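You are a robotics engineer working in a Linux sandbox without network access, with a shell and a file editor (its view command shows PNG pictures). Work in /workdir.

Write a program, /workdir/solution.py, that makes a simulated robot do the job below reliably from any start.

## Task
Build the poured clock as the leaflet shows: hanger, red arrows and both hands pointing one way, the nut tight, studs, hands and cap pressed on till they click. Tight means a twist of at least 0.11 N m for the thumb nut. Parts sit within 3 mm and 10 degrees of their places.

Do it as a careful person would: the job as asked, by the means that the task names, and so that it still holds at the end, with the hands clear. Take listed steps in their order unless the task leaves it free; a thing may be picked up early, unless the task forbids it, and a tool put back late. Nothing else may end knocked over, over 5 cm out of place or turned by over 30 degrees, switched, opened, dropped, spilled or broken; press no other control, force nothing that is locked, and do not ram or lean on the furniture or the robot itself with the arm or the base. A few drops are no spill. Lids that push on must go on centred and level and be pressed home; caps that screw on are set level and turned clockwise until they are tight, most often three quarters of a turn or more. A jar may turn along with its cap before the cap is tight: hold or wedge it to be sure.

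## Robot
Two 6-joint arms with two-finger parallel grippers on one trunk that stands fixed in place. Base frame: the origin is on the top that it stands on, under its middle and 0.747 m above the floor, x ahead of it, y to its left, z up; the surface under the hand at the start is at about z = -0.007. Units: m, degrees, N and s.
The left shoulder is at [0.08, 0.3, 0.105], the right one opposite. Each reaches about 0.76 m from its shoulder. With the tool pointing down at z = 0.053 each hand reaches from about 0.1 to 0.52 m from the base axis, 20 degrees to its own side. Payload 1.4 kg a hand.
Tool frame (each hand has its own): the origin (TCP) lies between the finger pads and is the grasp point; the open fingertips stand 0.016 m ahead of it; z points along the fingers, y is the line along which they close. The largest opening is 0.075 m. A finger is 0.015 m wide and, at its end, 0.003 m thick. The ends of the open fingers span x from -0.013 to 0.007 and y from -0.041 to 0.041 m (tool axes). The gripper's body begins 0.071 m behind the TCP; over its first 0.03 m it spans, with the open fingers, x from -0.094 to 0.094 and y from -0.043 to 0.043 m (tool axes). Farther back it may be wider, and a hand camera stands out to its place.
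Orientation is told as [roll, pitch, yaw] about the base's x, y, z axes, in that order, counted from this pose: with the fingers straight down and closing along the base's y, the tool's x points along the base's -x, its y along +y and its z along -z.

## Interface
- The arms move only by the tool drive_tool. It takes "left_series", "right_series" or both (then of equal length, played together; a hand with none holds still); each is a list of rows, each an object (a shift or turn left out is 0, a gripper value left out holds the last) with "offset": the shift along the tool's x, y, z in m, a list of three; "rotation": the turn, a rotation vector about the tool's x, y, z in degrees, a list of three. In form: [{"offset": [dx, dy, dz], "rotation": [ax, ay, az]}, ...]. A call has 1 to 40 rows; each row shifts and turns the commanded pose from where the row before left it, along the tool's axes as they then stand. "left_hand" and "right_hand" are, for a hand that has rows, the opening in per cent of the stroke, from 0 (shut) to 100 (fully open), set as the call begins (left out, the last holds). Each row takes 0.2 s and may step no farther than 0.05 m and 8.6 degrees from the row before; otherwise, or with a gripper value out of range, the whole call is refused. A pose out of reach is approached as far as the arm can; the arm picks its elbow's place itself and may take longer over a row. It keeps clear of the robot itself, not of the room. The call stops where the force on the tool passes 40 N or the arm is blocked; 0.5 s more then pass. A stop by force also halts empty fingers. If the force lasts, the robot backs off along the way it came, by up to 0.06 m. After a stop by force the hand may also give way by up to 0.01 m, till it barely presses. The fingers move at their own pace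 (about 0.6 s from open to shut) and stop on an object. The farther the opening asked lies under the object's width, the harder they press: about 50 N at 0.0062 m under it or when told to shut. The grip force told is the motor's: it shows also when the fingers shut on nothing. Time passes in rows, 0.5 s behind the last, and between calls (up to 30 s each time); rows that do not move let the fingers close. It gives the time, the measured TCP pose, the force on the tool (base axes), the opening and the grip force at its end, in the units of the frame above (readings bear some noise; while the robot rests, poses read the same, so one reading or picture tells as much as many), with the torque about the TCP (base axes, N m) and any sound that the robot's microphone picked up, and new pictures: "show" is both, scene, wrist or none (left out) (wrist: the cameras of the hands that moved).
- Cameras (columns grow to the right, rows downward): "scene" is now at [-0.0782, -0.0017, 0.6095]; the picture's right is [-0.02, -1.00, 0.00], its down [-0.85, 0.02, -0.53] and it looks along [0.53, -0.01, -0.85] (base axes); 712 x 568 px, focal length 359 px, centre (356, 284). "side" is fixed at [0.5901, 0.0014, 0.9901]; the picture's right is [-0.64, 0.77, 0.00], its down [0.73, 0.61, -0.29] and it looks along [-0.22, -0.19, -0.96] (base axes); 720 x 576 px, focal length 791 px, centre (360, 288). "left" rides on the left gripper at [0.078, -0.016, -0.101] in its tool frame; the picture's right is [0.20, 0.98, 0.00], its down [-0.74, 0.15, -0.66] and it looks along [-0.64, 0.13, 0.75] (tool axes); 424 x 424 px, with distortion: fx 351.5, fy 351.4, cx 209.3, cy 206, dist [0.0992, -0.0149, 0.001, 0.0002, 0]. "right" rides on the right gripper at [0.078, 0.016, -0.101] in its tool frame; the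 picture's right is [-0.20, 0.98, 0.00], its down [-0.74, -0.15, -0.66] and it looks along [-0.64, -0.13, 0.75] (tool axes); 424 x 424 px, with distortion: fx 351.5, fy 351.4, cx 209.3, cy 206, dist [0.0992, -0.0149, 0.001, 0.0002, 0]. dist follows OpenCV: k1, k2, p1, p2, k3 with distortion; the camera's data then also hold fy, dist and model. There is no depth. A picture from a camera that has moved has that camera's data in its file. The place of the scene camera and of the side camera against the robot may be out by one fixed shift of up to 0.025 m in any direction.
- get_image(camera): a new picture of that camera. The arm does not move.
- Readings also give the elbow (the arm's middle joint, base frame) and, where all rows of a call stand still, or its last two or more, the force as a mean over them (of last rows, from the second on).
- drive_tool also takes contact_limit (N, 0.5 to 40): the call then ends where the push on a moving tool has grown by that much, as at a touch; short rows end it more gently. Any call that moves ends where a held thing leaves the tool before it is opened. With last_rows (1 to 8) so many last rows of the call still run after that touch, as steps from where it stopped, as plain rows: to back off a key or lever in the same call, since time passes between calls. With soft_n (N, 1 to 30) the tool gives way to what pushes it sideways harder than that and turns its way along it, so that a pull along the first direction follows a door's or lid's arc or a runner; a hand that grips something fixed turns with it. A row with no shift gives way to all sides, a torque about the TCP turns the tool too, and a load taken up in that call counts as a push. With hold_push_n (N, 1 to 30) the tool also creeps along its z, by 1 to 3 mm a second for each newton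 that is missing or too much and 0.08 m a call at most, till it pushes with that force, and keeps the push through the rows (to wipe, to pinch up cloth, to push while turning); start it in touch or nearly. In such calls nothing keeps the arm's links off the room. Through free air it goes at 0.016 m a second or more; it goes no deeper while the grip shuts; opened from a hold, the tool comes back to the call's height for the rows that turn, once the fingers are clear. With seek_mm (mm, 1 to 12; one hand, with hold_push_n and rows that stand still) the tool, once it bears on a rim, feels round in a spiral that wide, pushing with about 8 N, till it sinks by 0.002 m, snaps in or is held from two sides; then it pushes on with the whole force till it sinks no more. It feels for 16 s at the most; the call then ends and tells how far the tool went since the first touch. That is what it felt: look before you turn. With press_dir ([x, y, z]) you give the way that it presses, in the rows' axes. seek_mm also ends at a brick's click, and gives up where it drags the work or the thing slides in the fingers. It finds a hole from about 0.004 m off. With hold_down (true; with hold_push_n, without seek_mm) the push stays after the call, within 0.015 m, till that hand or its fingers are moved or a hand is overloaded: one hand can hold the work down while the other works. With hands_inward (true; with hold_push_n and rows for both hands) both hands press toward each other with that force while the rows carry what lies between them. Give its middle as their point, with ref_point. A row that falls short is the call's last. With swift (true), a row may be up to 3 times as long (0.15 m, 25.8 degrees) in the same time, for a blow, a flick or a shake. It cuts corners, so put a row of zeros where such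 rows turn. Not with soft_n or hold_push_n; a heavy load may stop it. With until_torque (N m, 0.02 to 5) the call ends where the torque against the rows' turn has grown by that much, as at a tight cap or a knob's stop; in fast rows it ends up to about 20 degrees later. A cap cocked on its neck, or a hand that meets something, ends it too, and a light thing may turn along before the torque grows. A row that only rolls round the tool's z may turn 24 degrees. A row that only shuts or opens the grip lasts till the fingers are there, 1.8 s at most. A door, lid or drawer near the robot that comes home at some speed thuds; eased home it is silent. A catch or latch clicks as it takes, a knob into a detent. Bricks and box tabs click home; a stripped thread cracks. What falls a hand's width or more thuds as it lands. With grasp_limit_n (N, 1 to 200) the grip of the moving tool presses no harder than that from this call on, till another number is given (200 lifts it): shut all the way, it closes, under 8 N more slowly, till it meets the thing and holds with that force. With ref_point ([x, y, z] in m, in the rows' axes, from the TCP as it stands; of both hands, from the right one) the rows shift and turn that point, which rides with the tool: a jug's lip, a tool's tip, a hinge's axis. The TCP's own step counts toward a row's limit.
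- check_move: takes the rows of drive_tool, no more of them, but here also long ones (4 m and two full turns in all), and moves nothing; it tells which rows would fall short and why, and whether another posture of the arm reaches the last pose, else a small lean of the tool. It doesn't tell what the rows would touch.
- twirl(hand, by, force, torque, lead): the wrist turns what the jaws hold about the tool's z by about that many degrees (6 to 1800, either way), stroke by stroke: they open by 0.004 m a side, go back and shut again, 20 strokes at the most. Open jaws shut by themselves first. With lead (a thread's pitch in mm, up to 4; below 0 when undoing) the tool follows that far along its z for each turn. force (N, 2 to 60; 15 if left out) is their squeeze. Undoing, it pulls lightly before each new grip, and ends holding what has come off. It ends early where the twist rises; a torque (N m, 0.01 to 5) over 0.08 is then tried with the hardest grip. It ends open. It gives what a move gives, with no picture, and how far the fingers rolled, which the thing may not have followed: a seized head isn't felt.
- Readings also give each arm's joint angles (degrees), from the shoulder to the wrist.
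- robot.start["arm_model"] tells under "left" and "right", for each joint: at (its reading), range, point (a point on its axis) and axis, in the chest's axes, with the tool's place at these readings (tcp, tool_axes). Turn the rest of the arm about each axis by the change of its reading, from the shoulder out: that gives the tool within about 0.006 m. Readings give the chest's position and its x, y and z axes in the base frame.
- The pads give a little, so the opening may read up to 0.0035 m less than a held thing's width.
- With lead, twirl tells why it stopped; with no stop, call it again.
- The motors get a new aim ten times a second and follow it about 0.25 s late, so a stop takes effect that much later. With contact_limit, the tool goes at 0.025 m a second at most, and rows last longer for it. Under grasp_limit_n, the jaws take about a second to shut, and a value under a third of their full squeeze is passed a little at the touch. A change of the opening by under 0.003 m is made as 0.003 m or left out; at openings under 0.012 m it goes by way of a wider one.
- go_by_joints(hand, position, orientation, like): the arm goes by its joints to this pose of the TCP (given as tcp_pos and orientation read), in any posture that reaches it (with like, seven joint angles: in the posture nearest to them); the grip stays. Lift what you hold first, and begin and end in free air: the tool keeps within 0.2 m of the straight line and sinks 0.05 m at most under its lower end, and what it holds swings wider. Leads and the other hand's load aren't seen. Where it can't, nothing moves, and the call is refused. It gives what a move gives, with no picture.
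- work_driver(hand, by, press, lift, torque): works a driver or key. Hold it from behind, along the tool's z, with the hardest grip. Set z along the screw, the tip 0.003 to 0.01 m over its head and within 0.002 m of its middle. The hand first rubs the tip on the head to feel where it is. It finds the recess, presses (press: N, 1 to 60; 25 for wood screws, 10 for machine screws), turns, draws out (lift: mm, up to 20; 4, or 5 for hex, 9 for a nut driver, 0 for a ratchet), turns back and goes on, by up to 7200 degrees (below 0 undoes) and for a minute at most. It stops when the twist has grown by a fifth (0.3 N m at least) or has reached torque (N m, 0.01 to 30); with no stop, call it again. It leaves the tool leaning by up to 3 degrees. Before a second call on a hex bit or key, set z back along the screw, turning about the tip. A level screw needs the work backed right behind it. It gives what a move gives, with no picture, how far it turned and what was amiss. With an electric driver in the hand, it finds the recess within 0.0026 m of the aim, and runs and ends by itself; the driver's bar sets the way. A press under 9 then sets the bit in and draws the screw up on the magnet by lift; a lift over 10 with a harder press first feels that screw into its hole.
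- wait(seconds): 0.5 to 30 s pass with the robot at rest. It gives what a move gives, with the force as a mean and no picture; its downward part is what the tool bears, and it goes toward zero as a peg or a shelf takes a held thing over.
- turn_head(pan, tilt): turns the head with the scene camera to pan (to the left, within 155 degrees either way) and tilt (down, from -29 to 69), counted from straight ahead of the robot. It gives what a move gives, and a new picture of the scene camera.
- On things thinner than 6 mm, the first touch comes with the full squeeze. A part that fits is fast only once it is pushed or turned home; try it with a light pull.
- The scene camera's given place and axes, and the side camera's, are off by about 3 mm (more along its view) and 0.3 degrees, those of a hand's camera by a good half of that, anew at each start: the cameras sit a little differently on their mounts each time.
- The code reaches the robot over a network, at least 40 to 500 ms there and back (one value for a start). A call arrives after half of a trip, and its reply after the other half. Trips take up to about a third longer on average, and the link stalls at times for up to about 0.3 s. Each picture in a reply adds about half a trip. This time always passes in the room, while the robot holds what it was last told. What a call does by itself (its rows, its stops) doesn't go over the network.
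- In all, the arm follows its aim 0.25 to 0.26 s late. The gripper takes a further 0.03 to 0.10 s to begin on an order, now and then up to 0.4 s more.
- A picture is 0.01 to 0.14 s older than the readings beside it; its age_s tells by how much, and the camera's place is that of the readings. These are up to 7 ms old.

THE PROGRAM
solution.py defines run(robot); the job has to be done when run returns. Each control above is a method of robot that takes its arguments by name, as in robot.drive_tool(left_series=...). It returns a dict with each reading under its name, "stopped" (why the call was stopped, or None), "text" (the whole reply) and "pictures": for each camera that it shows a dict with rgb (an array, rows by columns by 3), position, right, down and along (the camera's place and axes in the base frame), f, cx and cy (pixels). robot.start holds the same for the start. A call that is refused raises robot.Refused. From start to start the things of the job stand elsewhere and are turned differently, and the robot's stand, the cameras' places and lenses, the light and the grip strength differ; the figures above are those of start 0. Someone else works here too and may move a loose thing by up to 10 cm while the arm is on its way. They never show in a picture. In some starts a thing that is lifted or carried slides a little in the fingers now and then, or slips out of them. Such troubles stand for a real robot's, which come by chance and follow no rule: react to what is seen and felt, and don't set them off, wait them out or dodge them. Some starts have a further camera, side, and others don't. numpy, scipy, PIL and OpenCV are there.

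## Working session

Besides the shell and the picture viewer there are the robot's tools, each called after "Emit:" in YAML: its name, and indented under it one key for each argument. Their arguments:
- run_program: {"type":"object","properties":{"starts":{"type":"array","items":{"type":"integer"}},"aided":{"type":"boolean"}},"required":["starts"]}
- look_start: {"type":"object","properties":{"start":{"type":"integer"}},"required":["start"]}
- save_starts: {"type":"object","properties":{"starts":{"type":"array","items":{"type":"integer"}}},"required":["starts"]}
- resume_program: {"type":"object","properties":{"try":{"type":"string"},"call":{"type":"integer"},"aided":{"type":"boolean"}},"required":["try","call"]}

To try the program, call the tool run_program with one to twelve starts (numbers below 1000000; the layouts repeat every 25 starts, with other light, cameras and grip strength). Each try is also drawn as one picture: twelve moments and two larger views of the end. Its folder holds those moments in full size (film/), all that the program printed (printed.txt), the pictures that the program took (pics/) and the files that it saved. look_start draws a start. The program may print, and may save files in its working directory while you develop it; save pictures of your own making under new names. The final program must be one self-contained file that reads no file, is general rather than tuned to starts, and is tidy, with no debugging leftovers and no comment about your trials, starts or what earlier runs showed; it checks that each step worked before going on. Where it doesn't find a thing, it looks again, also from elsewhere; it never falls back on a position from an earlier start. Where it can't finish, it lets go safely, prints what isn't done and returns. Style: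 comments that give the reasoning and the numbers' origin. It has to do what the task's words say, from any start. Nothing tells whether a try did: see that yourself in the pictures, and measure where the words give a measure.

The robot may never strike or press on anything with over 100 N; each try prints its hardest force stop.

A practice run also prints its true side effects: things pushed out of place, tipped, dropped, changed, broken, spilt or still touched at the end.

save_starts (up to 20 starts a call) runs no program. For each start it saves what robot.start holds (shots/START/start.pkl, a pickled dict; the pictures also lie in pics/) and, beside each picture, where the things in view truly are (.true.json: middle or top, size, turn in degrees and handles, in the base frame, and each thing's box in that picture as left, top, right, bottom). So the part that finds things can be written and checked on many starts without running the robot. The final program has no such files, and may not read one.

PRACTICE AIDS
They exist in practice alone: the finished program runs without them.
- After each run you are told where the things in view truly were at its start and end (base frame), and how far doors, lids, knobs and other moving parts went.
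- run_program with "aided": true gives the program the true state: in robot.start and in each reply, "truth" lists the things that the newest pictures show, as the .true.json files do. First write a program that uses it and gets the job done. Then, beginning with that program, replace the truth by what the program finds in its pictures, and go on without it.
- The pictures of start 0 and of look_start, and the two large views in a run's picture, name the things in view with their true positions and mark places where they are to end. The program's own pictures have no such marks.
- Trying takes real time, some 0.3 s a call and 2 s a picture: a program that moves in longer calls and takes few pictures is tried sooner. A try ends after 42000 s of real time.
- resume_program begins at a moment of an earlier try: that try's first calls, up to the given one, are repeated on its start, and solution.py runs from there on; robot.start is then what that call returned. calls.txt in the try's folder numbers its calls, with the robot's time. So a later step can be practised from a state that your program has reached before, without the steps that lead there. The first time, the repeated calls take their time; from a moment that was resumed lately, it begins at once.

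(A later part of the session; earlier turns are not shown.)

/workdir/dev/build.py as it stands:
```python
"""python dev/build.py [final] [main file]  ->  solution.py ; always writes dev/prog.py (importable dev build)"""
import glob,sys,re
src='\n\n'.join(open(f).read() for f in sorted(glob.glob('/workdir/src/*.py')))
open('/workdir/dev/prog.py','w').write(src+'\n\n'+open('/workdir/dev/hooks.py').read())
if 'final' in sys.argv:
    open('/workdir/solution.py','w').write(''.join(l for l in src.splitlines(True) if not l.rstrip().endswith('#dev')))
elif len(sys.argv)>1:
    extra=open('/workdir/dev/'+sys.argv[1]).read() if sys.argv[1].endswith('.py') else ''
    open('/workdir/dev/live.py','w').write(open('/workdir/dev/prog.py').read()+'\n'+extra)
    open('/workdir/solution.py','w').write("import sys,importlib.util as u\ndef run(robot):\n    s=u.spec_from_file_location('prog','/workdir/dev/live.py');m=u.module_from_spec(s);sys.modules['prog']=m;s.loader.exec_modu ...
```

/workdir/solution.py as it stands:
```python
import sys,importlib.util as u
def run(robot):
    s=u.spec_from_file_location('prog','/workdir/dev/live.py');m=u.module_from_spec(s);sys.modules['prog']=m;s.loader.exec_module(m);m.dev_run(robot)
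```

```bash
cd /workdir/runs; grep -A3 "spin\|stroke" 105_start220/log.txt | grep "spin\|stroke\|TRUE dial\|TRUE hang" | sed 's/\[[^]]*\]//g' | paste - - - | cut -c1-220; grep -A12 "spin" 105_start220/log.txt | grep "^  c\|miss" | cut -c1-120 | head -12
```

```text
   stroke 0 0 height 6.1 drift 2.7	   TRUE dial  z  yaw -83.0 tilt 0 | est  yaw -81.8 tilt 0.1	   TRUE hanger  z  yaw -84.0 tilt 0 | est  yaw -81.8 tilt 0.6
   stroke 224 0 height 5.6 drift 1.6	   TRUE dial  z  yaw -84.0 tilt 0 | est  yaw -82.9 tilt 0.1	   TRUE hanger  z  yaw -85.0 tilt 0 | est  yaw -81.8 tilt 0.6
   stroke 448 0 height 5.1 drift 1.1	   TRUE dial  z  yaw -84.0 tilt 0 | est  yaw -83.4 tilt 0.1	   TRUE hanger  z  yaw -86.0 tilt 0 | est  yaw -81.8 tilt 0.6
   stroke 672 0 height 4.6 drift 0.6	   TRUE dial  z  yaw -85.0 tilt 0 | est  yaw -84.0 tilt 0.1	   TRUE hanger  z  yaw -86.0 tilt 0 | est  yaw -81.8 tilt 0.6
   stroke 896 0 height 3.7 drift -0.3	   TRUE dial  z  yaw -86.0 tilt 0 | est  yaw -84.9 tilt 0.1	   TRUE hanger  z  yaw -88.0 tilt 0 | est  yaw -81.8 tilt 0.6
   stroke 1120 0 height 3.0 drift -1.5	   TRUE dial  z  yaw -87.0 tilt 0 | est  yaw -86.0 tilt 0.1	   TRUE hanger  z  yaw -89.0 tilt 0 | est  yaw -81.8 tilt 0.6
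   stroke 1344 0 height 2.4 drift -2.2	   TRUE dial  z  yaw -88.0 tilt 0 | est  yaw -86.7 tilt 0.1	   TRUE hanger  z  yaw -90.0 tilt 0 | est  yaw -81.8 tilt 0.6
   stroke 1568 0 height 2.1 drift -2.6	   TRUE dial  z  yaw -88.0 tilt 0 | est  yaw -87.1 tilt 0.1	   TRUE hanger  z  yaw -90.0 tilt 0 | est  yaw -81.8 tilt 0.6
   stroke 1792 0 height 1.5 drift -2.8	   TRUE dial  z  yaw -88.0 tilt 0 | est  yaw -87.3 tilt 0.1	   TRUE hanger  z  yaw -90.0 tilt 0 | est  yaw -81.8 tilt 0.6
   stroke 2016 0 height 0.6 drift -4.0	   TRUE dial  z  yaw -89.0 tilt 0 | est  yaw -88.5 tilt 0.1	   TRUE hanger  z  yaw -91.0 tilt 0 | est  yaw -81.8 tilt 0.6
   spin -4.0	   TRUE dial  z  yaw -89.0 tilt 0 | est  yaw -88.5 tilt 0.1	   TRUE hanger  z  yaw -91.0 tilt 0 | est  yaw -81.8 tilt 0.6
   spin -0.2	   TRUE dial  z  yaw -86.0 tilt 0 | est  yaw -84.7 tilt 0.1	   TRUE hanger  z  yaw -91.0 tilt 0 | est  yaw -81.8 tilt 0.6
   stroke 2216 0 height 0.5 drift -0.2	   TRUE dial  z  yaw -86.0 tilt 0 | est  yaw -84.7 tilt 0.2	   TRUE hanger  z  yaw -91.0 tilt 0 | est  yaw -81.8 tilt 0.6
   stroke 2360 1 height 0.1 drift 0.2	   TRUE dial  z  yaw -85.0 tilt 0 | est  yaw -84.3 tilt 0.2	   TRUE hanger  z  yaw -90.0 tilt 0 | est  yaw -81.8 tilt 0.6
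   stroke 2460 2 height 0.3 drift 1.1	   TRUE dial  z  yaw -84.0 tilt 0 | est  yaw -83.4 tilt 0.2	   TRUE hanger  z  yaw -89.0 tilt 0 | est  yaw -81.8 tilt 0.6
  c366 l 21r at [405.9  63.5  91.4] lag [-0.9 -0.3  0.3] F [-2.  1. -0.] op 71.5 {'left_hand': 96.0}  
  c368 l 5r at [428.6  48.6  53.6] lag [ 0.9 -1.2 -1.8] F [-2.  2.  0.] op 71.5   
   miss [ 2.86 -0.52  0.06]
  c370 l 2r at [428.5  48.4  51.9] lag [ 0.7 -0.3 -0.5] F [-2.  2. -1.] op 71.5   
   miss [ 1.91 -0.11  0.09]
  c372 l 2r at [428.4  49.2  52.6] lag [ 0.8 -0.3 -0.8] F [-1.  0. -0.] op 71.5   
  c382 l 21r at [428.2  51.9  89.8] lag [ 0.4 -0.4 -2.4] F [-2.  1. -1.] op 33.4 {'left_hand': 44.666666666666664}  
  c384 l 5r at [427.7  50.6  52.7] lag [-0.8 -0.5 -3.1] F [ 0. -0.  0.] op 33.4   
   miss [-0.45 -0.47  0.6 ]
  c386 l 3r at [426.9  50.2  53.1] lag [ 0.1 -0.6 -0.3] F [-2.  1.  1.] op 22.2 {'grasp_limit_n': 7, 'left_hand': 0.0}  
```

```bash
cd /workdir/runs; rm -rf 102_*/{ov,ck,pics} 103_*/pics 104_*/{ov,pics} 105_*/{ov,pics,ck}; cd ../dev; python build.py run
```

```text
(no output)
```

Emit:
run_program:
  starts: [252,253,254,255,256,257,258,260,261,262,263,264]
  aided: true

```text
start 252: the program ran to its end; ended at 914 s after 573 calls; force stops 0; side effects: none; picture: runs/106_start252/film.png
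truly, at the start (base frame, m): clock holder middle [0.374, 0.186, 0.012], turned -81.0 degrees; clock movement middle [0.369, -0.073, 0.024], turned 43.0 degrees; steel hanger middle [0.565, 0.213, 0.014], turned 11.0 degrees; rubber washer middle [0.591, 0.077, 0.015], turned -79.0 degrees; poured dial middle [0.169, 0.132, 0.033], turned -37.0 degrees; steel washer middle [0.64, 0.086, 0.014], turned -79.0 degrees; thumb nut middle [0.69, 0.096, 0.017], turned -79.0 degrees; hour stud middle [0.487, -0.077, 0.002], turned 150.0 degrees; hour stud middle [0.503, 0.037, 0.002], turned 2.0 degrees; hour stud middle [0.657, 0.323, 0.002], turned -91.0 degrees; hour stud middle [0.502, 0.182, 0.002], turned 177.0 degrees; hour hand middle [0.626, 0.243, 0.017], turned -169.0 degrees; minute hand middle [0.677, 0.239, 0.017], turned -169.0 degrees; red cap middle [0.374, 0.041, 0.001], turned 62.0 degrees; leaflet middle [0.407, 0.416, 0.128], turned 6.0 degrees; parts board middle [0.634, 0.172, 0.008], turned 11.0 degrees
truly, at the end (base frame, m): clock holder middle [0.374, 0.186, 0.012], turned -81.0 degrees; clock movement middle [0.362, 0.184, 0.036], turned -81.0 degrees; steel hanger middle [0.386, 0.187, 0.025], turned -81.0 degrees; rubber washer middle [0.362, 0.184, 0.027], turned -86.0 degrees; poured dial middle [0.362, 0.183, 0.031], turned -83.0 degrees; steel washer middle [0.362, 0.184, 0.034], turned -95.0 degrees; thumb nut middle [0.362, 0.184, 0.039], turned -103.0 degrees; hour stud middle [0.302, 0.176, 0.036], turned -173.0 degrees; hour stud middle [0.369, 0.123, 0.036], turned 0.0 degrees; hour stud middle [0.422, 0.19, 0.036], turned -113.0 degrees; hour stud middle [0.355, 0.243, 0.036], turned -176.0 degrees; hour hand middle [0.378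, 0.186, 0.049], turned -81.0 degrees; minute hand middle [0.392, 0.189, 0.056], turned -80.0 degrees; red cap middle [0.362, 0.184, 0.065], turned 81.0 degrees; leaflet middle [0.407, 0.416, 0.128], turned 6.0 degrees; wooden puck middle [0.169, 0.131, 0.013], turned -77.0 degrees
the fingers have only the very top of the hanger
The clock is built.

start 253: the program ran to its end; ended at 1111 s after 643 calls; force stops 0; side effects: none; picture: runs/106_start253/film.png
truly, at the start (base frame, m): clock holder middle [0.32, -0.21, 0.01], turned -42.0 degrees; clock movement middle [0.096, -0.11, 0.022], turned 154.0 degrees; steel hanger middle [0.549, -0.205, 0.013], turned -52.0 degrees; rubber washer middle [0.44, -0.291, 0.013], turned -142.0 degrees; poured dial middle [0.206, -0.007, 0.031], turned -69.0 degrees; steel washer middle [0.471, -0.331, 0.013], turned -142.0 degrees; thumb nut middle [0.502, -0.37, 0.016], turned -142.0 degrees; hour stud middle [0.58, -0.136, 0.001], turned -84.0 degrees; hour stud middle [0.677, -0.195, 0.001], turned 171.0 degrees; hour stud middle [0.481, -0.435, 0.001], turned 32.0 degrees; hour hand middle [0.603, -0.246, 0.015], turned 128.0 degrees; minute hand middle [0.623, -0.293, 0.015], turned 128.0 degrees; parts board middle [0.544, -0.286, 0.006], turned -52.0 degrees; wooden puck middle [0.206, -0.007, 0.011], turned -109.0 degrees; leaflet middle [0.553, 0.095, 0.127], turned -38.0 degrees
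truly, at the end (base frame, m): clock holder middle [0.32, -0.21, 0.01], turned -42.0 degrees; clock movement middle [0.311, -0.22, 0.034], turned -42.0 degrees; steel hanger middle [0.327, -0.202, 0.023], turned -42.0 degrees; rubber washer middle [0.31, -0.219, 0.026], turned -125.0 degrees; poured dial middle [0.311, -0.219, 0.029], turned -41.0 degrees; steel washer middle [0.311, -0.219, 0.033], turned -130.0 degrees; thumb nut middle [0.311, -0.22, 0.038], turned -122.0 degrees; hour stud middle [0.356, -0.259, 0.034], turned -115.0 degrees; hour stud middle [0.266, -0.179, 0.034], turned 159.0 degrees; hour stud middle [0.271, -0.264, 0.034], turned 11.0 degrees; hour hand middle [0.322, -0.208, 0.048], turned -42.0 degrees; minute hand middle [0.331, -0.198, 0.055], turned -43.0 degrees
the fingers have only the very top of the hour hand
the right arm stopped: stopped in row 5 (right hand): the held thing left the tool; the commanded pose is now the measured one
the minute hand has left the fingers
The clock is built.

start 254: the program ran to its end; ended at 1170 s after 832 calls; force stops 0; side effects: none; picture: runs/106_start254/film.png
truly, at the start (base frame, m): clock holder middle [0.547, -0.199, 0.009], turned -141.0 degrees; clock movement middle [0.417, -0.461, 0.021], turned -109.0 degrees; steel hanger middle [0.633, -0.351, 0.012], turned -44.0 degrees; rubber washer middle [0.537, -0.452, 0.012], turned -134.0 degrees; poured dial middle [0.293, -0.057, 0.03], turned -72.0 degrees; steel washer middle [0.573, -0.486, 0.012], turned -134.0 degrees; thumb nut middle [0.609, -0.521, 0.015], turned -134.0 degrees; hour stud middle [0.738, -0.337, 0.0], turned 80.0 degrees; hour stud middle [0.49, -0.368, 0.0], turned -20.0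 degrees; hour stud middle [0.675, -0.299, 0.0], turned -28.0 degrees; hour stud middle [0.509, -0.529, 0.0], turned 18.0 degrees; hour hand middle [0.693, -0.383, 0.014], turned 136.0 degrees; minute hand middle [0.719, -0.428, 0.014], turned 136.0 degrees; red cap middle [0.226, -0.342, -0.001], turned -151.0 degrees; wooden puck middle [0.293, -0.057, 0.01], turned -112.0 degrees; leaflet middle [0.661, 0.003, 0.126], turned -52.0 degrees
truly, at the end (base frame, m): clock holder middle [0.547, -0.199, 0.009], turned -141.0 degrees; clock movement middle [0.539, -0.19, 0.033], turned -141.0 degrees; steel hanger middle [0.554, -0.209, 0.022], turned -143.0 degrees; rubber washer middle [0.539, -0.19, 0.025], turned -106.0 degrees; poured dial middle [0.539, -0.19, 0.028], turned -142.0 degrees; steel washer middle [0.538, -0.189, 0.032], turned -111.0 degrees; thumb nut middle [0.539, -0.19, 0.037], turned -120.0 degrees; hour stud middle [0.502, -0.143, 0.033], turned 128.0 degrees; hour stud middle [0.492, -0.228, 0.033], turned -3.0 degrees; hour stud middle [0.576, -0.237, 0.033], turned -39.0 degrees; hour stud middle [0.586, -0.153, 0.033], turned 67.0 degrees; hour hand middle [0.549, -0.202, 0.047], turned -141.0 degrees; minute hand middle [0.558, -0.213, 0.054], turned -141.0 degrees; red cap middle [0.539, -0.19, 0.063], turned -102.0 degrees
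the right arm stopped: stopped in row 6 (right hand): the held thing left the tool; the commanded pose is now the measured one
the movement has left the fingers
the fingers have only the very top of the hanger
The clock is built.

start 255: the program ran to its end; ended at 1142 s after 734 calls; force stops 0; side effects: none; picture: runs/106_start255/film.png
truly, at the start (base frame, m): clock holder middle [0.343, 0.05, 0.012], turned 71.0 degrees; clock movement middle [0.141, 0.056, 0.024], turned -71.0 degrees; steel hanger middle [0.37, -0.14, 0.015], turned -80.0 degrees; rubber washer middle [0.233, -0.164, 0.015], turned -170.0 degrees; poured dial middle [0.355, 0.321, 0.033], turned -172.0 degrees; steel washer middle [0.242, -0.213, 0.015], turned -170.0 degrees; thumb nut middle [0.251, -0.263, 0.018], turned -170.0 degrees; hour stud middle [0.333, -0.221, 0.01], turned -79.0 degrees; hour stud middle [0.119, 0.138, 0.003], turned 83.0 degrees; hour stud middle [0.114, -0.037, 0.003], turned -140.0 degrees; hour stud middle [0.132, -0.107, 0.003], turned -28.0 degrees; hour hand middle [0.399, -0.201, 0.017], turned 100.0 degrees; minute hand middle [0.394, -0.252, 0.017], turned 100.0 degrees; red cap middle [0.061, -0.057, 0.002], turned 136.0 degrees; wooden puck middle [0.355, 0.321, 0.013], turned 148.0 degrees; parts board middle [0.328, -0.208, 0.008], turned -80.0 degrees
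truly, at the end (base frame, m): clock holder middle [0.343, 0.05, 0.012], turned 71.0 degrees; clock movement middle [0.355, 0.046, 0.036], turned 71.0 degrees; steel hanger middle [0.333, 0.053, 0.025], turned 70.0 degrees; rubber washer middle [0.355, 0.045, 0.028], turned -157.0 degrees; poured dial middle [0.354, 0.046, 0.031], turned 72.0 degrees; steel washer middle [0.354, 0.046, 0.035], turned -143.0 degrees; thumb nut middle [0.355, 0.046, 0.04], turned -126.0 degrees; hour stud middle [0.297, 0.065, 0.036], turned 46.0 degrees; hour stud middle [0.373, 0.103, 0.036], turned 105.0 degrees; hour stud middle [0.411, 0.027, 0.036], turned -99.0 degrees; hour stud middle [0.336, -0.011, 0.036], turned -45.0 degrees; hour hand middle [0.34, 0.051, 0.05], turned 71.0 degrees; minute hand middle [0.326, 0.056, 0.057], turned 71.0 degrees; red cap middle [0.355, 0.046, 0.066], turned 145.0 degrees; wooden puck middle [0.355, 0.32, 0.013], turned 147.0 degrees; parts board middle [0.327, -0.208, 0.008], turned -80.0 degrees
The clock is built.

start 256: the program ran to its end; ended at 973 s after 577 calls; force stops 0; side effects: none; picture: runs/106_start256/film.png
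truly, at the start (base frame, m): clock holder middle [0.374, -0.222, 0.016], turned -104.0 degrees; clock movement middle [0.147, -0.108, 0.028], turned -165.0 degrees; steel hanger middle [0.361, -0.406, 0.018], turned -86.0 degrees; rubber washer middle [0.222, -0.416, 0.019], turned -176.0 degrees; poured dial middle [0.411, 0.094, 0.037], turned -151.0 degrees; steel washer middle [0.226, -0.465, 0.018], turned -176.0 degrees; thumb nut middle [0.229, -0.515, 0.022], turned -176.0 degrees; hour stud middle [0.476, -0.092, 0.006], turned 31.0 degrees; hour stud middle [0.501, -0.398, 0.006], turned -65.0 degrees; hour stud middle [0.153, -0.184, 0.006], turned 38.0 degrees; hour stud middle [0.262, -0.468, 0.014], turned 173.0 degrees; hour hand middle [0.383, -0.469, 0.021], turned 94.0 degrees; minute hand middle [0.373, -0.52, 0.021], turned 94.0 degrees; red cap middle [0.415, -0.076, 0.006], turned -137.0 degrees; parts board middle [0.311, -0.469, 0.012], turned -86.0 degrees
truly, at the end (base frame, m): clock holder middle [0.374, -0.222, 0.016], turned -104.0 degrees; clock movement middle [0.362, -0.219, 0.04], turned -104.0 degrees; steel hanger middle [0.386, -0.226, 0.029], turned -107.0 degrees; rubber washer middle [0.362, -0.219, 0.031], turned -133.0 degrees; poured dial middle [0.362, -0.219, 0.035], turned -103.0 degrees; steel washer middle [0.362, -0.219, 0.038], turned -115.0 degrees; thumb nut middle [0.362, -0.219, 0.043], turned -121.0 degrees; hour stud middle [0.349, -0.277, 0.04], turned -1.0 degrees; hour stud middle [0.375, -0.16, 0.04], turned -28.0 degrees; hour stud middle [0.304, -0.205, 0.04], turned 25.0 degrees; hour stud middle [0.421, -0.232, 0.04], turned -169.0 degrees; hour hand middle [0.378, -0.223, 0.054], turned -104.0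 degrees; minute hand middle [0.392, -0.226, 0.06], turned -104.0 degrees; red cap middle [0.362, -0.219, 0.07], turned -160.0 degrees; parts board middle [0.311, -0.469, 0.012], turned -86.0 degrees; wooden puck middle [0.411, 0.094, 0.017], turned 169.0 degrees
The clock is built.

start 257: the program ran to its end; ended at 946 s after 616 calls; force stops 0; side effects: none; picture: runs/106_start257/film.png
truly, at the start (base frame, m): clock holder middle [0.336, 0.043, 0.013], turned 177.0 degrees; clock movement middle [0.144, 0.11, 0.026], turned -157.0 degrees; steel hanger middle [0.378, -0.145, 0.016], turned -87.0 degrees; rubber washer middle [0.24, -0.152, 0.017], turned -177.0 degrees; poured dial middle [0.278, 0.254, 0.035], turned -174.0 degrees; steel washer middle [0.242, -0.202, 0.016], turned -177.0 degrees; thumb nut middle [0.245, -0.252, 0.019], turned -177.0 degrees; hour stud middle [0.177, -0.104, 0.004], turned -33.0 degrees; hour stud middle [0.191, -0.219, 0.004], turned 3.0 degrees; hour stud middle [0.474, -0.099, 0.004], turned -26.0 degrees; hour stud middle [0.248, -0.332, 0.004], turned -30.0 degrees; hour hand middle [0.399, -0.209, 0.018], turned 93.0 degrees; minute hand middle [0.388, -0.259, 0.018], turned 93.0 degrees; red cap middle [0.144, -0.146, 0.003], turned -157.0 degrees; wooden puck middle [0.278, 0.254, 0.015], turned 146.0 degrees; parts board middle [0.328, -0.208, 0.01], turned -87.0 degrees
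truly, at the end (base frame, m): clock holder middle [0.336, 0.043, 0.013], turned 177.0 degrees; clock movement middle [0.336, 0.055, 0.038], turned 178.0 degrees; steel hanger middle [0.336, 0.032, 0.027], turned 178.0 degrees; rubber washer middle [0.336, 0.055, 0.029], turned -169.0 degrees; poured dial middle [0.336, 0.055, 0.033], turned 173.0 degrees; steel washer middle [0.336, 0.055, 0.036], turned -154.0 degrees; thumb nut middle [0.336, 0.055, 0.041], turned -117.0 degrees; hour stud middle [0.277, 0.062, 0.037], turned -10.0 degrees; hour stud middle [0.344, 0.114, 0.037], turned 66.0 degrees; hour stud middle [0.329, -0.005, 0.037], turned -33.0 degrees; hour stud middle [0.396, 0.047, 0.037], turned 63.0 degrees; hour hand middle [0.336, 0.039, 0.051], turned 178.0 degrees; minute hand middle [0.335, 0.025, 0.058], turned 178.0 degrees; red cap middle [0.336, 0.055, 0.067], turned -179.0 degrees; wooden puck middle [0.278, 0.254, 0.015], turned 146.0 degrees; parts board middle [0.328, -0.208, 0.01], turned -87.0 degrees
The clock is built.

start 258: the program ran to its end; ended at 933 s after 579 calls; force stops 0; side effects: none; picture: runs/106_start258/film.png
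truly, at the start (base frame, m): clock holder middle [0.405, 0.092, 0.007], turned 176.0 degrees; clock movement middle [0.23, 0.154, 0.019], turned 48.0 degrees; steel hanger middle [0.484, -0.106, 0.009], turned -91.0 degrees; rubber washer middle [0.345, -0.104, 0.01], turned 179.0 degrees; poured dial middle [0.446, 0.36, 0.028], turned -112.0 degrees; steel washer middle [0.344, -0.154, 0.009], turned 179.0 degrees; thumb nut middle [0.343, -0.204, 0.012], turned 179.0 degrees; hour stud middle [0.388, -0.297, -0.003], turned 80.0 degrees; hour stud middle [0.255, -0.199, -0.003], turned -146.0 degrees; hour stud middle [0.391, -0.264, -0.003], turned 133.0 degrees; hour stud middle [0.17, 0.034, -0.003], turned 35.0 degrees; hour hand middle [0.501, -0.172, 0.012], turned 89.0 degrees; minute hand middle [0.486, -0.222, 0.012], turned 89.0 degrees; red cap middle [0.416, -0.039, -0.004], turned -144.0 degrees; wooden puck middle [0.446, 0.36, 0.008], turned -152.0 degrees; parts board middle [0.429, -0.166, 0.003], turned -91.0 degrees
truly, at the end (base frame, m): clock holder middle [0.405, 0.092, 0.007], turned 176.0 degrees; clock movement middle [0.406, 0.105, 0.031], turned 176.0 degrees; steel hanger middle [0.404, 0.081, 0.02], turned 177.0 degrees; rubber washer middle [0.406, 0.106, 0.022], turned -156.0 degrees; poured dial middle [0.406, 0.106, 0.026], turned 174.0 degrees; steel washer middle [0.406, 0.106, 0.029], turned -151.0 degrees; thumb nut middle [0.406, 0.105, 0.034], turned -154.0 degrees; hour stud middle [0.466, 0.099, 0.031], turned 123.0 degrees; hour stud middle [0.399, 0.046, 0.031], turned -122.0 degrees; hour stud middle [0.413, 0.165, 0.031], turned -84.0 degrees; hour stud middle [0.346, 0.112, 0.031], turned 69.0 degrees;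 hour hand middle [0.405, 0.089, 0.044], turned 177.0 degrees; minute hand middle [0.405, 0.075, 0.051], turned 178.0 degrees; red cap middle [0.406, 0.105, 0.06], turned -128.0 degrees; wooden puck middle [0.446, 0.36, 0.008], turned -152.0 degrees; parts board middle [0.429, -0.166, 0.003], turned -91.0 degrees
The clock is built.

start 260: the program ran to its end; ended at 1059 s after 633 calls; force stops 0; side effects: none; picture: runs/106_start260/film.png
truly, at the start (base frame, m): clock holder middle [0.389, 0.05, 0.014], turned 110.0 degrees; clock movement middle [0.268, 0.36, 0.026], turned -34.0 degrees; steel hanger middle [0.426, -0.151, 0.016], turned -92.0 degrees; rubber washer middle [0.287, -0.145, 0.017], turned 178.0 degrees; poured dial middle [0.429, 0.308, 0.035], turned -166.0 degrees; steel washer middle [0.285, -0.195, 0.016], turned 178.0 degrees; thumb nut middle [0.283, -0.245, 0.019], turned 178.0 degrees; hour stud middle [0.232, 0.001, 0.004], turned 13.0 degrees; hour stud middle [0.197, -0.217, 0.004], turned 71.0 degrees; hour stud middle [0.171, -0.117, 0.004], turned -118.0 degrees; hour stud middle [0.53, -0.179, 0.004], turned -22.0 degrees; hour hand middle [0.441, -0.217, 0.018], turned 88.0 degrees; minute hand middle [0.425, -0.266, 0.018], turned 88.0 degrees; red cap middle [0.593, -0.173, 0.003], turned 143.0 degrees; parts board middle [0.37, -0.209, 0.01], turned -92.0 degrees; leaflet middle [0.643, 0.11, 0.13], turned -93.0 degrees
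truly, at the end (base frame, m): clock holder middle [0.389, 0.05, 0.014], turned 110.0 degrees; clock movement middle [0.401, 0.054, 0.038], turned 110.0 degrees; steel hanger middle [0.378, 0.046, 0.027], turned 108.0 degrees; rubber washer middle [0.401, 0.053, 0.029], turned -172.0 degrees; poured dial middle [0.401, 0.054, 0.033], turned 110.0 degrees; steel washer middle [0.401, 0.054, 0.036], turned -165.0 degrees; thumb nut middle [0.401, 0.054, 0.041], turned -159.0 degrees; hour stud middle [0.38, 0.111, 0.037], turned 44.0 degrees; hour stud middle [0.421, -0.002, 0.038], turned -9.0 degrees; hour stud middle [0.457, 0.075, 0.037], turned -68.0 degrees; hour stud middle [0.344, 0.034, 0.038], turned 18.0 degrees; hour hand middle [0.386, 0.048, 0.051], turned 111.0 degrees; minute hand middle [0.372, 0.044, 0.058], turned 110.0 degrees; red cap middle [0.401, 0.054, 0.067], turned -166.0 degrees; wooden puck middle [0.429, 0.308, 0.015], turned 154.0 degrees; parts board middle [0.37, -0.209, 0.01], turned -92.0 degrees
The clock is built.

start 261: the program ran to its end; ended at 1513 s after 789 calls; force stops 0; side effects: none; picture: runs/106_start261/film.png
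truly, at the start (base frame, m): clock holder middle [0.383, 0.171, 0.008], turned -8.0 degrees; clock movement middle [0.212, 0.19, 0.02], turned 83.0 degrees; steel hanger middle [0.455, -0.069, 0.01], turned -94.0 degrees; rubber washer middle [0.316, -0.058, 0.011], turned 176.0 degrees; poured dial middle [0.346, 0.355, 0.029], turned -152.0 degrees; steel washer middle [0.312, -0.108, 0.01], turned 176.0 degrees; thumb nut middle [0.308, -0.158, 0.013], turned 176.0 degrees; hour stud middle [0.482, -0.26, -0.002], turned -77.0 degrees; hour stud middle [0.252, -0.191, -0.002], turned 128.0 degrees; hour stud middle [0.233, 0.076, -0.002], turned 81.0 degrees; hour stud middle [0.21, 0.032, -0.002], turned -116.0 degrees; hour hand middle [0.467, -0.135, 0.012], turned 86.0 degrees; minute hand middle [0.45, -0.184, 0.012], turned 86.0 degrees; red cap middle [0.261, 0.0, -0.003], turned 72.0 degrees; wooden puck middle [0.346, 0.355, 0.009], turned 168.0 degrees; parts board middle [0.396, -0.125, 0.004], turned -94.0 degrees
truly, at the end (base frame, m): clock holder middle [0.383, 0.171, 0.008], turned -8.0 degrees; clock movement middle [0.381, 0.158, 0.032], turned -8.0 degrees; steel hanger middle [0.385, 0.181, 0.021], turned -10.0 degrees; rubber washer middle [0.381, 0.158, 0.023], turned -153.0 degrees; poured dial middle [0.381, 0.157, 0.027], turned -11.0 degrees; steel washer middle [0.381, 0.158, 0.03], turned -152.0 degrees; thumb nut middle [0.381, 0.158, 0.035], turned -155.0 degrees; hour stud middle [0.37, 0.098, 0.031], turned -39.0 degrees; hour stud middle [0.44, 0.146, 0.031], turned -9.0 degrees; hour stud middle [0.393, 0.216, 0.032], turned 120.0 degrees; hour stud middle [0.322, 0.169, 0.031], turned -76.0 degrees; hour hand middle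 [0.384, 0.174, 0.045], turned -9.0 degrees; minute hand middle [0.386, 0.188, 0.052], turned -9.0 degrees; red cap middle [0.381, 0.158, 0.061], turned 103.0 degrees; wooden puck middle [0.346, 0.355, 0.009], turned 168.0 degrees
The clock is built.

start 262: the program ran to its end; ended at 1166 s after 729 calls; force stops 0; side effects: none; picture: runs/106_start262/film.png
truly, at the start (base frame, m): clock holder middle [0.392, 0.01, 0.012], turned 80.0 degrees; clock movement middle [0.306, 0.207, 0.024], turned 134.0 degrees; steel hanger middle [0.38, -0.167, 0.014], turned -87.0 degrees; rubber washer middle [0.241, -0.173, 0.015], turned -177.0 degrees; poured dial middle [0.478, 0.298, 0.033], turned -124.0 degrees; steel washer middle [0.244, -0.223, 0.014], turned -177.0 degrees; thumb nut middle [0.246, -0.273, 0.018], turned -177.0 degrees; hour stud middle [0.49, -0.165, 0.002], turned -145.0 degrees; hour stud middle [0.159, -0.157, 0.002], turned 54.0 degrees; hour hand middle [0.401, -0.231, 0.017], turned 93.0 degrees; minute hand middle [0.389, -0.281, 0.017], turned 93.0 degrees; red cap middle [0.179, 0.087, 0.002], turned 135.0 degrees; wooden puck middle [0.478, 0.298, 0.013], turned -164.0 degrees; parts board middle [0.329, -0.229, 0.008], turned -87.0 degrees; leaflet middle [0.645, -0.058, 0.128], turned -102.0 degrees
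truly, at the end (base frame, m): clock holder middle [0.392, 0.01, 0.012], turned 80.0 degrees; clock movement middle [0.403, 0.007, 0.036], turned 79.0 degrees; steel hanger middle [0.38, 0.013, 0.025], turned 77.0 degrees; rubber washer middle [0.404, 0.007, 0.027], turned -174.0 degrees; poured dial middle [0.404, 0.007, 0.031], turned 79.0 degrees; steel washer middle [0.404, 0.007, 0.034], turned -145.0 degrees; thumb nut middle [0.403, 0.007, 0.039], turned -138.0 degrees; hour stud middle [0.415, 0.066, 0.036], turned -67.0 degrees; hour stud middle [0.463, -0.004, 0.036], turned 168.0 degrees; hour stud middle [0.393, -0.052, 0.036], turned -166.0 degrees; hour stud middle [0.345, 0.019, 0.036], turned 114.0 degrees; hour hand middle [0.387, 0.01, 0.05], turned 80.0 degrees; minute hand middle [0.374, 0.012, 0.056], turned 80.0 degrees; red cap middle [0.403, 0.007, 0.066], turned 54.0 degrees; parts board middle [0.329, -0.229, 0.008], turned -87.0 degrees; wooden puck middle [0.477, 0.298, 0.013], turned -164.0 degrees
the stud is not seen where it should be
The clock is built.

start 263: the program ran to its end; ended at 1062 s after 669 calls; force stops 0; side effects: none; picture: runs/106_start263/film.png
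truly, at the start (base frame, m): clock holder middle [0.319, 0.038, 0.007], turned 77.0 degrees; clock movement middle [0.104, 0.01, 0.019], turned -120.0 degrees; steel hanger middle [0.389, -0.141, 0.01], turned -93.0 degrees; rubber washer middle [0.251, -0.134, 0.01], turned 177.0 degrees; poured dial middle [0.41, 0.252, 0.028], turned -163.0 degrees; steel washer middle [0.248, -0.184, 0.01], turned 177.0 degrees; thumb nut middle [0.245, -0.234, 0.013], turned 177.0 degrees; hour stud middle [0.501, -0.193, -0.002], turned 177.0 degrees; hour stud middle [0.194, 0.061, -0.002], turned 85.0 degrees; hour stud middle [0.503, -0.223, -0.002], turned 162.0 degrees; hour stud middle [0.268, -0.269, 0.006], turned 167.0 degrees; hour hand middle [0.404, -0.207, 0.012], turned 87.0 degrees; minute hand middle [0.387, -0.257, 0.012], turned 87.0 degrees; red cap middle [0.293, 0.203, -0.003], turned -129.0 degrees; wooden puck middle [0.41, 0.252, 0.008], turned 157.0 degrees; parts board middle [0.332, -0.198, 0.003], turned -93.0 degrees
truly, at the end (base frame, m): clock holder middle [0.319, 0.038, 0.007], turned 77.0 degrees; clock movement middle [0.33, 0.035, 0.031], turned 77.0 degrees; steel hanger middle [0.308, 0.042, 0.02], turned 74.0 degrees; rubber washer middle [0.33, 0.035, 0.023], turned -176.0 degrees; poured dial middle [0.33, 0.035, 0.026], turned 78.0 degrees; steel washer middle [0.33, 0.035, 0.03], turned -150.0 degrees; thumb nut middle [0.33, 0.035, 0.035], turned -165.0 degrees; hour stud middle [0.388, 0.022, 0.031], turned -156.0 degrees; hour stud middle [0.271, 0.048, 0.031], turned 95.0 degrees; hour stud middle [0.317, -0.023, 0.031], turned -161.0 degrees; hour stud middle [0.343, 0.094, 0.031], turned -136.0 degrees; hour hand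 middle [0.314, 0.039, 0.045], turned 78.0 degrees; minute hand middle [0.301, 0.042, 0.052], turned 78.0 degrees; red cap middle [0.33, 0.035, 0.061], turned -153.0 degrees; wooden puck middle [0.41, 0.252, 0.008], turned 157.0 degrees; parts board middle [0.332, -0.198, 0.003], turned -93.0 degrees
The clock is built.

start 264: the program ran to its end; ended at 1101 s after 711 calls; force stops 0; side effects: none; picture: runs/106_start264/film.png
truly, at the start (base frame, m): clock holder middle [0.269, 0.113, 0.011], turned 23.0 degrees; clock movement middle [0.102, 0.07, 0.023], turned 118.0 degrees; steel hanger middle [0.347, -0.124, 0.013], turned -94.0 degrees; rubber washer middle [0.208, -0.115, 0.014], turned 176.0 degrees; poured dial middle [0.262, 0.315, 0.032], turned -170.0 degrees; steel washer middle [0.205, -0.165, 0.013], turned 176.0 degrees; thumb nut middle [0.202, -0.215, 0.016], turned 176.0 degrees; hour stud middle [0.125, -0.248, 0.001], turned -57.0 degrees; hour stud middle [0.106, -0.061, 0.001], turned -60.0 degrees; hour stud middle [0.456, -0.123, 0.001], turned -143.0 degrees; hour stud middle [0.466, -0.031, 0.001], turned 3.0 degrees; hour hand middle [0.36, -0.19, 0.016], turned 86.0 degrees; minute hand middle [0.343, -0.239, 0.016], turned 86.0 degrees; red cap middle [0.421, 0.049, 0.0], turned 73.0 degrees; wooden puck middle [0.262, 0.315, 0.012], turned 150.0 degrees; parts board middle [0.289, -0.18, 0.007], turned -94.0 degrees
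truly, at the end (base frame, m): clock holder middle [0.269, 0.113, 0.011], turned 23.0 degrees; clock movement middle [0.275, 0.101, 0.035], turned 23.0 degrees; steel hanger middle [0.266, 0.124, 0.024], turned 22.0 degrees; rubber washer middle [0.275, 0.101, 0.026], turned -160.0 degrees; poured dial middle [0.275, 0.101, 0.03], turned 23.0 degrees; steel washer middle [0.275, 0.101, 0.033], turned 160.0 degrees; thumb nut middle [0.275, 0.101, 0.038], turned -154.0 degrees; hour stud middle [0.33, 0.124, 0.035], turned -94.0 degrees; hour stud middle [0.252, 0.156, 0.035], turned 25.0 degrees; hour stud middle [0.22, 0.078, 0.035], turned -88.0 degrees; hour stud middle [0.298, 0.046, 0.035], turned 46.0 degrees; hour hand middle [0.268, 0.116, 0.048], turned 23.0 degrees; minute hand middle [0.263, 0.129, 0.055], turned 22.0 degrees; red cap middle [0.275, 0.101, 0.064], turned 86.0 degrees; wooden puck middle [0.262, 0.314, 0.012], turned 151.0 degrees; parts board middle [0.289, -0.18, 0.007], turned -94.0 degrees
The clock is built.
```

```bash
cd /workdir/runs; for s in 255 256 257 258 260 261 263 264; do rm -rf 106_start$s/{ov,ck,pics}; done; for s in 252 253 254; do echo "## $s"; grep -B7 "^TROUBLE" 106_start$s/log.txt | cut -c1-190; done
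```

```text
## 252
   p39:  hang(151 0.76 0.3 m0.9) hang(151 0.75 0.4 m1.1) boar(107 0.93 0.8 m1.8) hour(106 0.91 0.7 m0.9) stud(40 1.00 0.8 m0.6) hold!(27 0.70 0.7 m0.6)
   miss [ 0.54 -0.01  3.54]
  c87 l 2r at [562.6 203.7  26.8] lag [0.9 1.  4. ] F [-0. -1. -0.] op 33.0   
   p40:  hang(148 0.78 0.3 m0.9) hang(151 0.77 0.4 m1.1) boar(109 0.94 0.9 m0.6) hour(107 0.93 0.7 m0.9) stud(45 1.00 0.7 m0.8) hold!(29 0.69 0.7 m0.3)
   miss [0.4  0.01 0.21]
  c89 l 3r at [563.7 202.9  29.8] lag [-0.9 -0.2 -2.4] F [-3.  1. -1.] op 20.6 {'grasp_limit_n': 200, 'left_hand': 0.0}  
   p41:  boar(113 0.94 0.8 m1.1) hour(110 0.92 0.7 m0.5) hang!(86 0.42 0.3 m1.8) hang(93 0.83 0.3 m3.2)* stud(40 1.00 0.8 m0.1) hold(36 0.78 0.8 m0.6) hold(36 0.81 0.8 m0.1)
TROUBLE the fingers have only the very top of the hanger
## 253
   p175:  boar(146 0.68 0.8 m1.1) boar(146 0.80 0.8 m1.2)* minu(119 0.87 1.0 m1.9) hour(88 0.94 0.9 m2.0)
   miss [-0.49 -0.83 -2.9 ]
  c497 r 2r at [ 624.1 -230.5   31.9] lag [ 0.1 -1.9 -6.3] F [-2. -0. -0.] op 26.3   
   p176:  boar(144 0.72 0.8 m1.2) boar(144 0.82 0.8 m0.9) minu(123 0.81 1.0 m1.2) minu(120 0.91 1.0 m0.7) hour(94 0.96 0.9 m0.8)
   miss [-0.46 -0.87 -2.93]
  c499 r 3r at [ 624.3 -230.5   32.8] lag [-0.3 -0.4 -5.2] F [2. 1. 2.] op 13.7 {'grasp_limit_n': 200, 'right_hand': 0.0}  
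   p177:  boar(140 0.64 0.8 m1.9) boar(140 0.75 0.8 m1.1)* minu(122 0.88 0.9 m0.5) hour!(80 0.28 0.9 m1.5) hour(78 0.85 0.9 m4.7)*
TROUBLE the fingers have only the very top of the hour hand
--
  c573 r 3r at [ 293.1 -472.6   10.5] lag [ 0.2 -0.9  0.9] F [-0.  0. -0.] op 12.9 {'grasp_limit_n': 200, 'right_hand': 0.0}  
  c574 r 5r at [ 292.8 -472.9   35.1] lag [ 0.5 -0.7  3.8] F [ 0.  0. -2.] op 12.9   
   p204:  minu(63 0.95 0.9 m1.3)
   in hand [ 0.12  0.66  1.    0.26 -0.09  0.9 ]
   TRUE minute hand [ 261. -491.   22.] z [18. 25.] yaw 122.0 tilt 0 | est [ 267.4 -488.    21.8] yaw 122.0 tilt 0.6
== held minute hand call 575 real 1246s cpu 73s
  c576 r 33r at [ 325.  -446.6   85.3] lag [  4.7 220.1  20.3] F [ 0. -0.  1.] op 0.0  stopped in row 5 (right hand): the held thing left the tool; the commanded pose is now the measured one
TROUBLE the right arm stopped: stopped in row 5 (right hand): the held thing left the tool; the commanded pose is now the measured one
## 254
  c62 r 3r at [ 415.7 -462.6   16.3] lag [0.7 0.2 0.2] F [ 0. -1.  1.] op 54.9 {'grasp_limit_n': 200, 'right_hand': 0.0}  
  c63 r 5r at [ 415.9 -462.7   41. ] lag [ 1.1 -0.9  4.7] F [-0. -0. -0.] op 54.9   
   p29:  hold(214 0.85 0.8 m0.6) move(201 0.87 0.8 m0.6) boar(74 0.92 0.8 m0.8) rubb(66 0.91 0.9 m0.8) stud(29 0.97 1.0 m0.5)
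   in hand [-0.52  0.25  0.1   0.17 -0.21  0.32]
   TRUE movement [ 418. -461.   46.] z [17. 74.] yaw -109.0 tilt 0 | est [ 416.5 -461.5   45.1] yaw -109.1 tilt 0.4
== held movement call 64 real 116s cpu 18s
  c65 r 14r at [ 488.4 -358.4  104.2] lag [ 48.1 169.5 -50.3] F [ 0. -0. -0.] op 0.0  stopped in row 6 (right hand): the held thing left the tool; the commanded pose is now the measured one 
TROUBLE the right arm stopped: stopped in row 6 (right hand): the held thing left the tool; the commanded pose is now the measured one
--
  c109 r 3r at [ 617.  -368.7   32.1] lag [-1.6  1.3  0.5] F [ 3. -1.  1.] op 33.0 {'right_hand': 44.0}  
   p49:  boar(163 0.88 0.9 m1.6) hang(105 0.78 0.0 m0.6) hang(101 0.79 0.0 m0.7) hour(54 0.94 0.3 m0.9) hold(53 0.83 0.7 m0.9) minu(54 0.94 0.8 m0.7)
  c111 r 2r at [ 615.7 -368.2   22.2] lag [-0.7  1.6  2.7] F [ 3. -1. -0.] op 33.0   
   p50:  boar(151 0.60 0.8 m2.0) boar(152 0.84 0.8 m1.3)* hang(100 0.65 0.0 m0.9) hang(103 0.73 0.0 m0.9) hold(55 0.85 0.5 m0.7) minu(44 0.95 0.7 m3.0) hour(51 0.86 0.4 m0.8) hour(47 0.89 0.
   miss [ 0.8  -0.22  0.14]
  c113 r 3r at [ 617.3 -362.8   25.3] lag [-1.7  0.1 -1.8] F [-4.  1. -0.] op 20.8 {'grasp_limit_n': 200, 'right_hand': 0.0}  
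   p51:  boar(154 0.79 0.8 m2.2) boar(156 0.86 0.8 m1.0) hour(70 0.93 0.5 m0.8) hang!(69 0.26 0.0 m0.2) hang!(70 0.33 0.0 m1.3) hold(54 0.93 0.8 m1.4) minu(39 1.00 0.7 m0.7)
TROUBLE the fingers have only the very top of the hanger
```

```bash
cd /workdir/runs; rm -rf 106_*/{ov,ck,pics}
```

```text
(no output)
```

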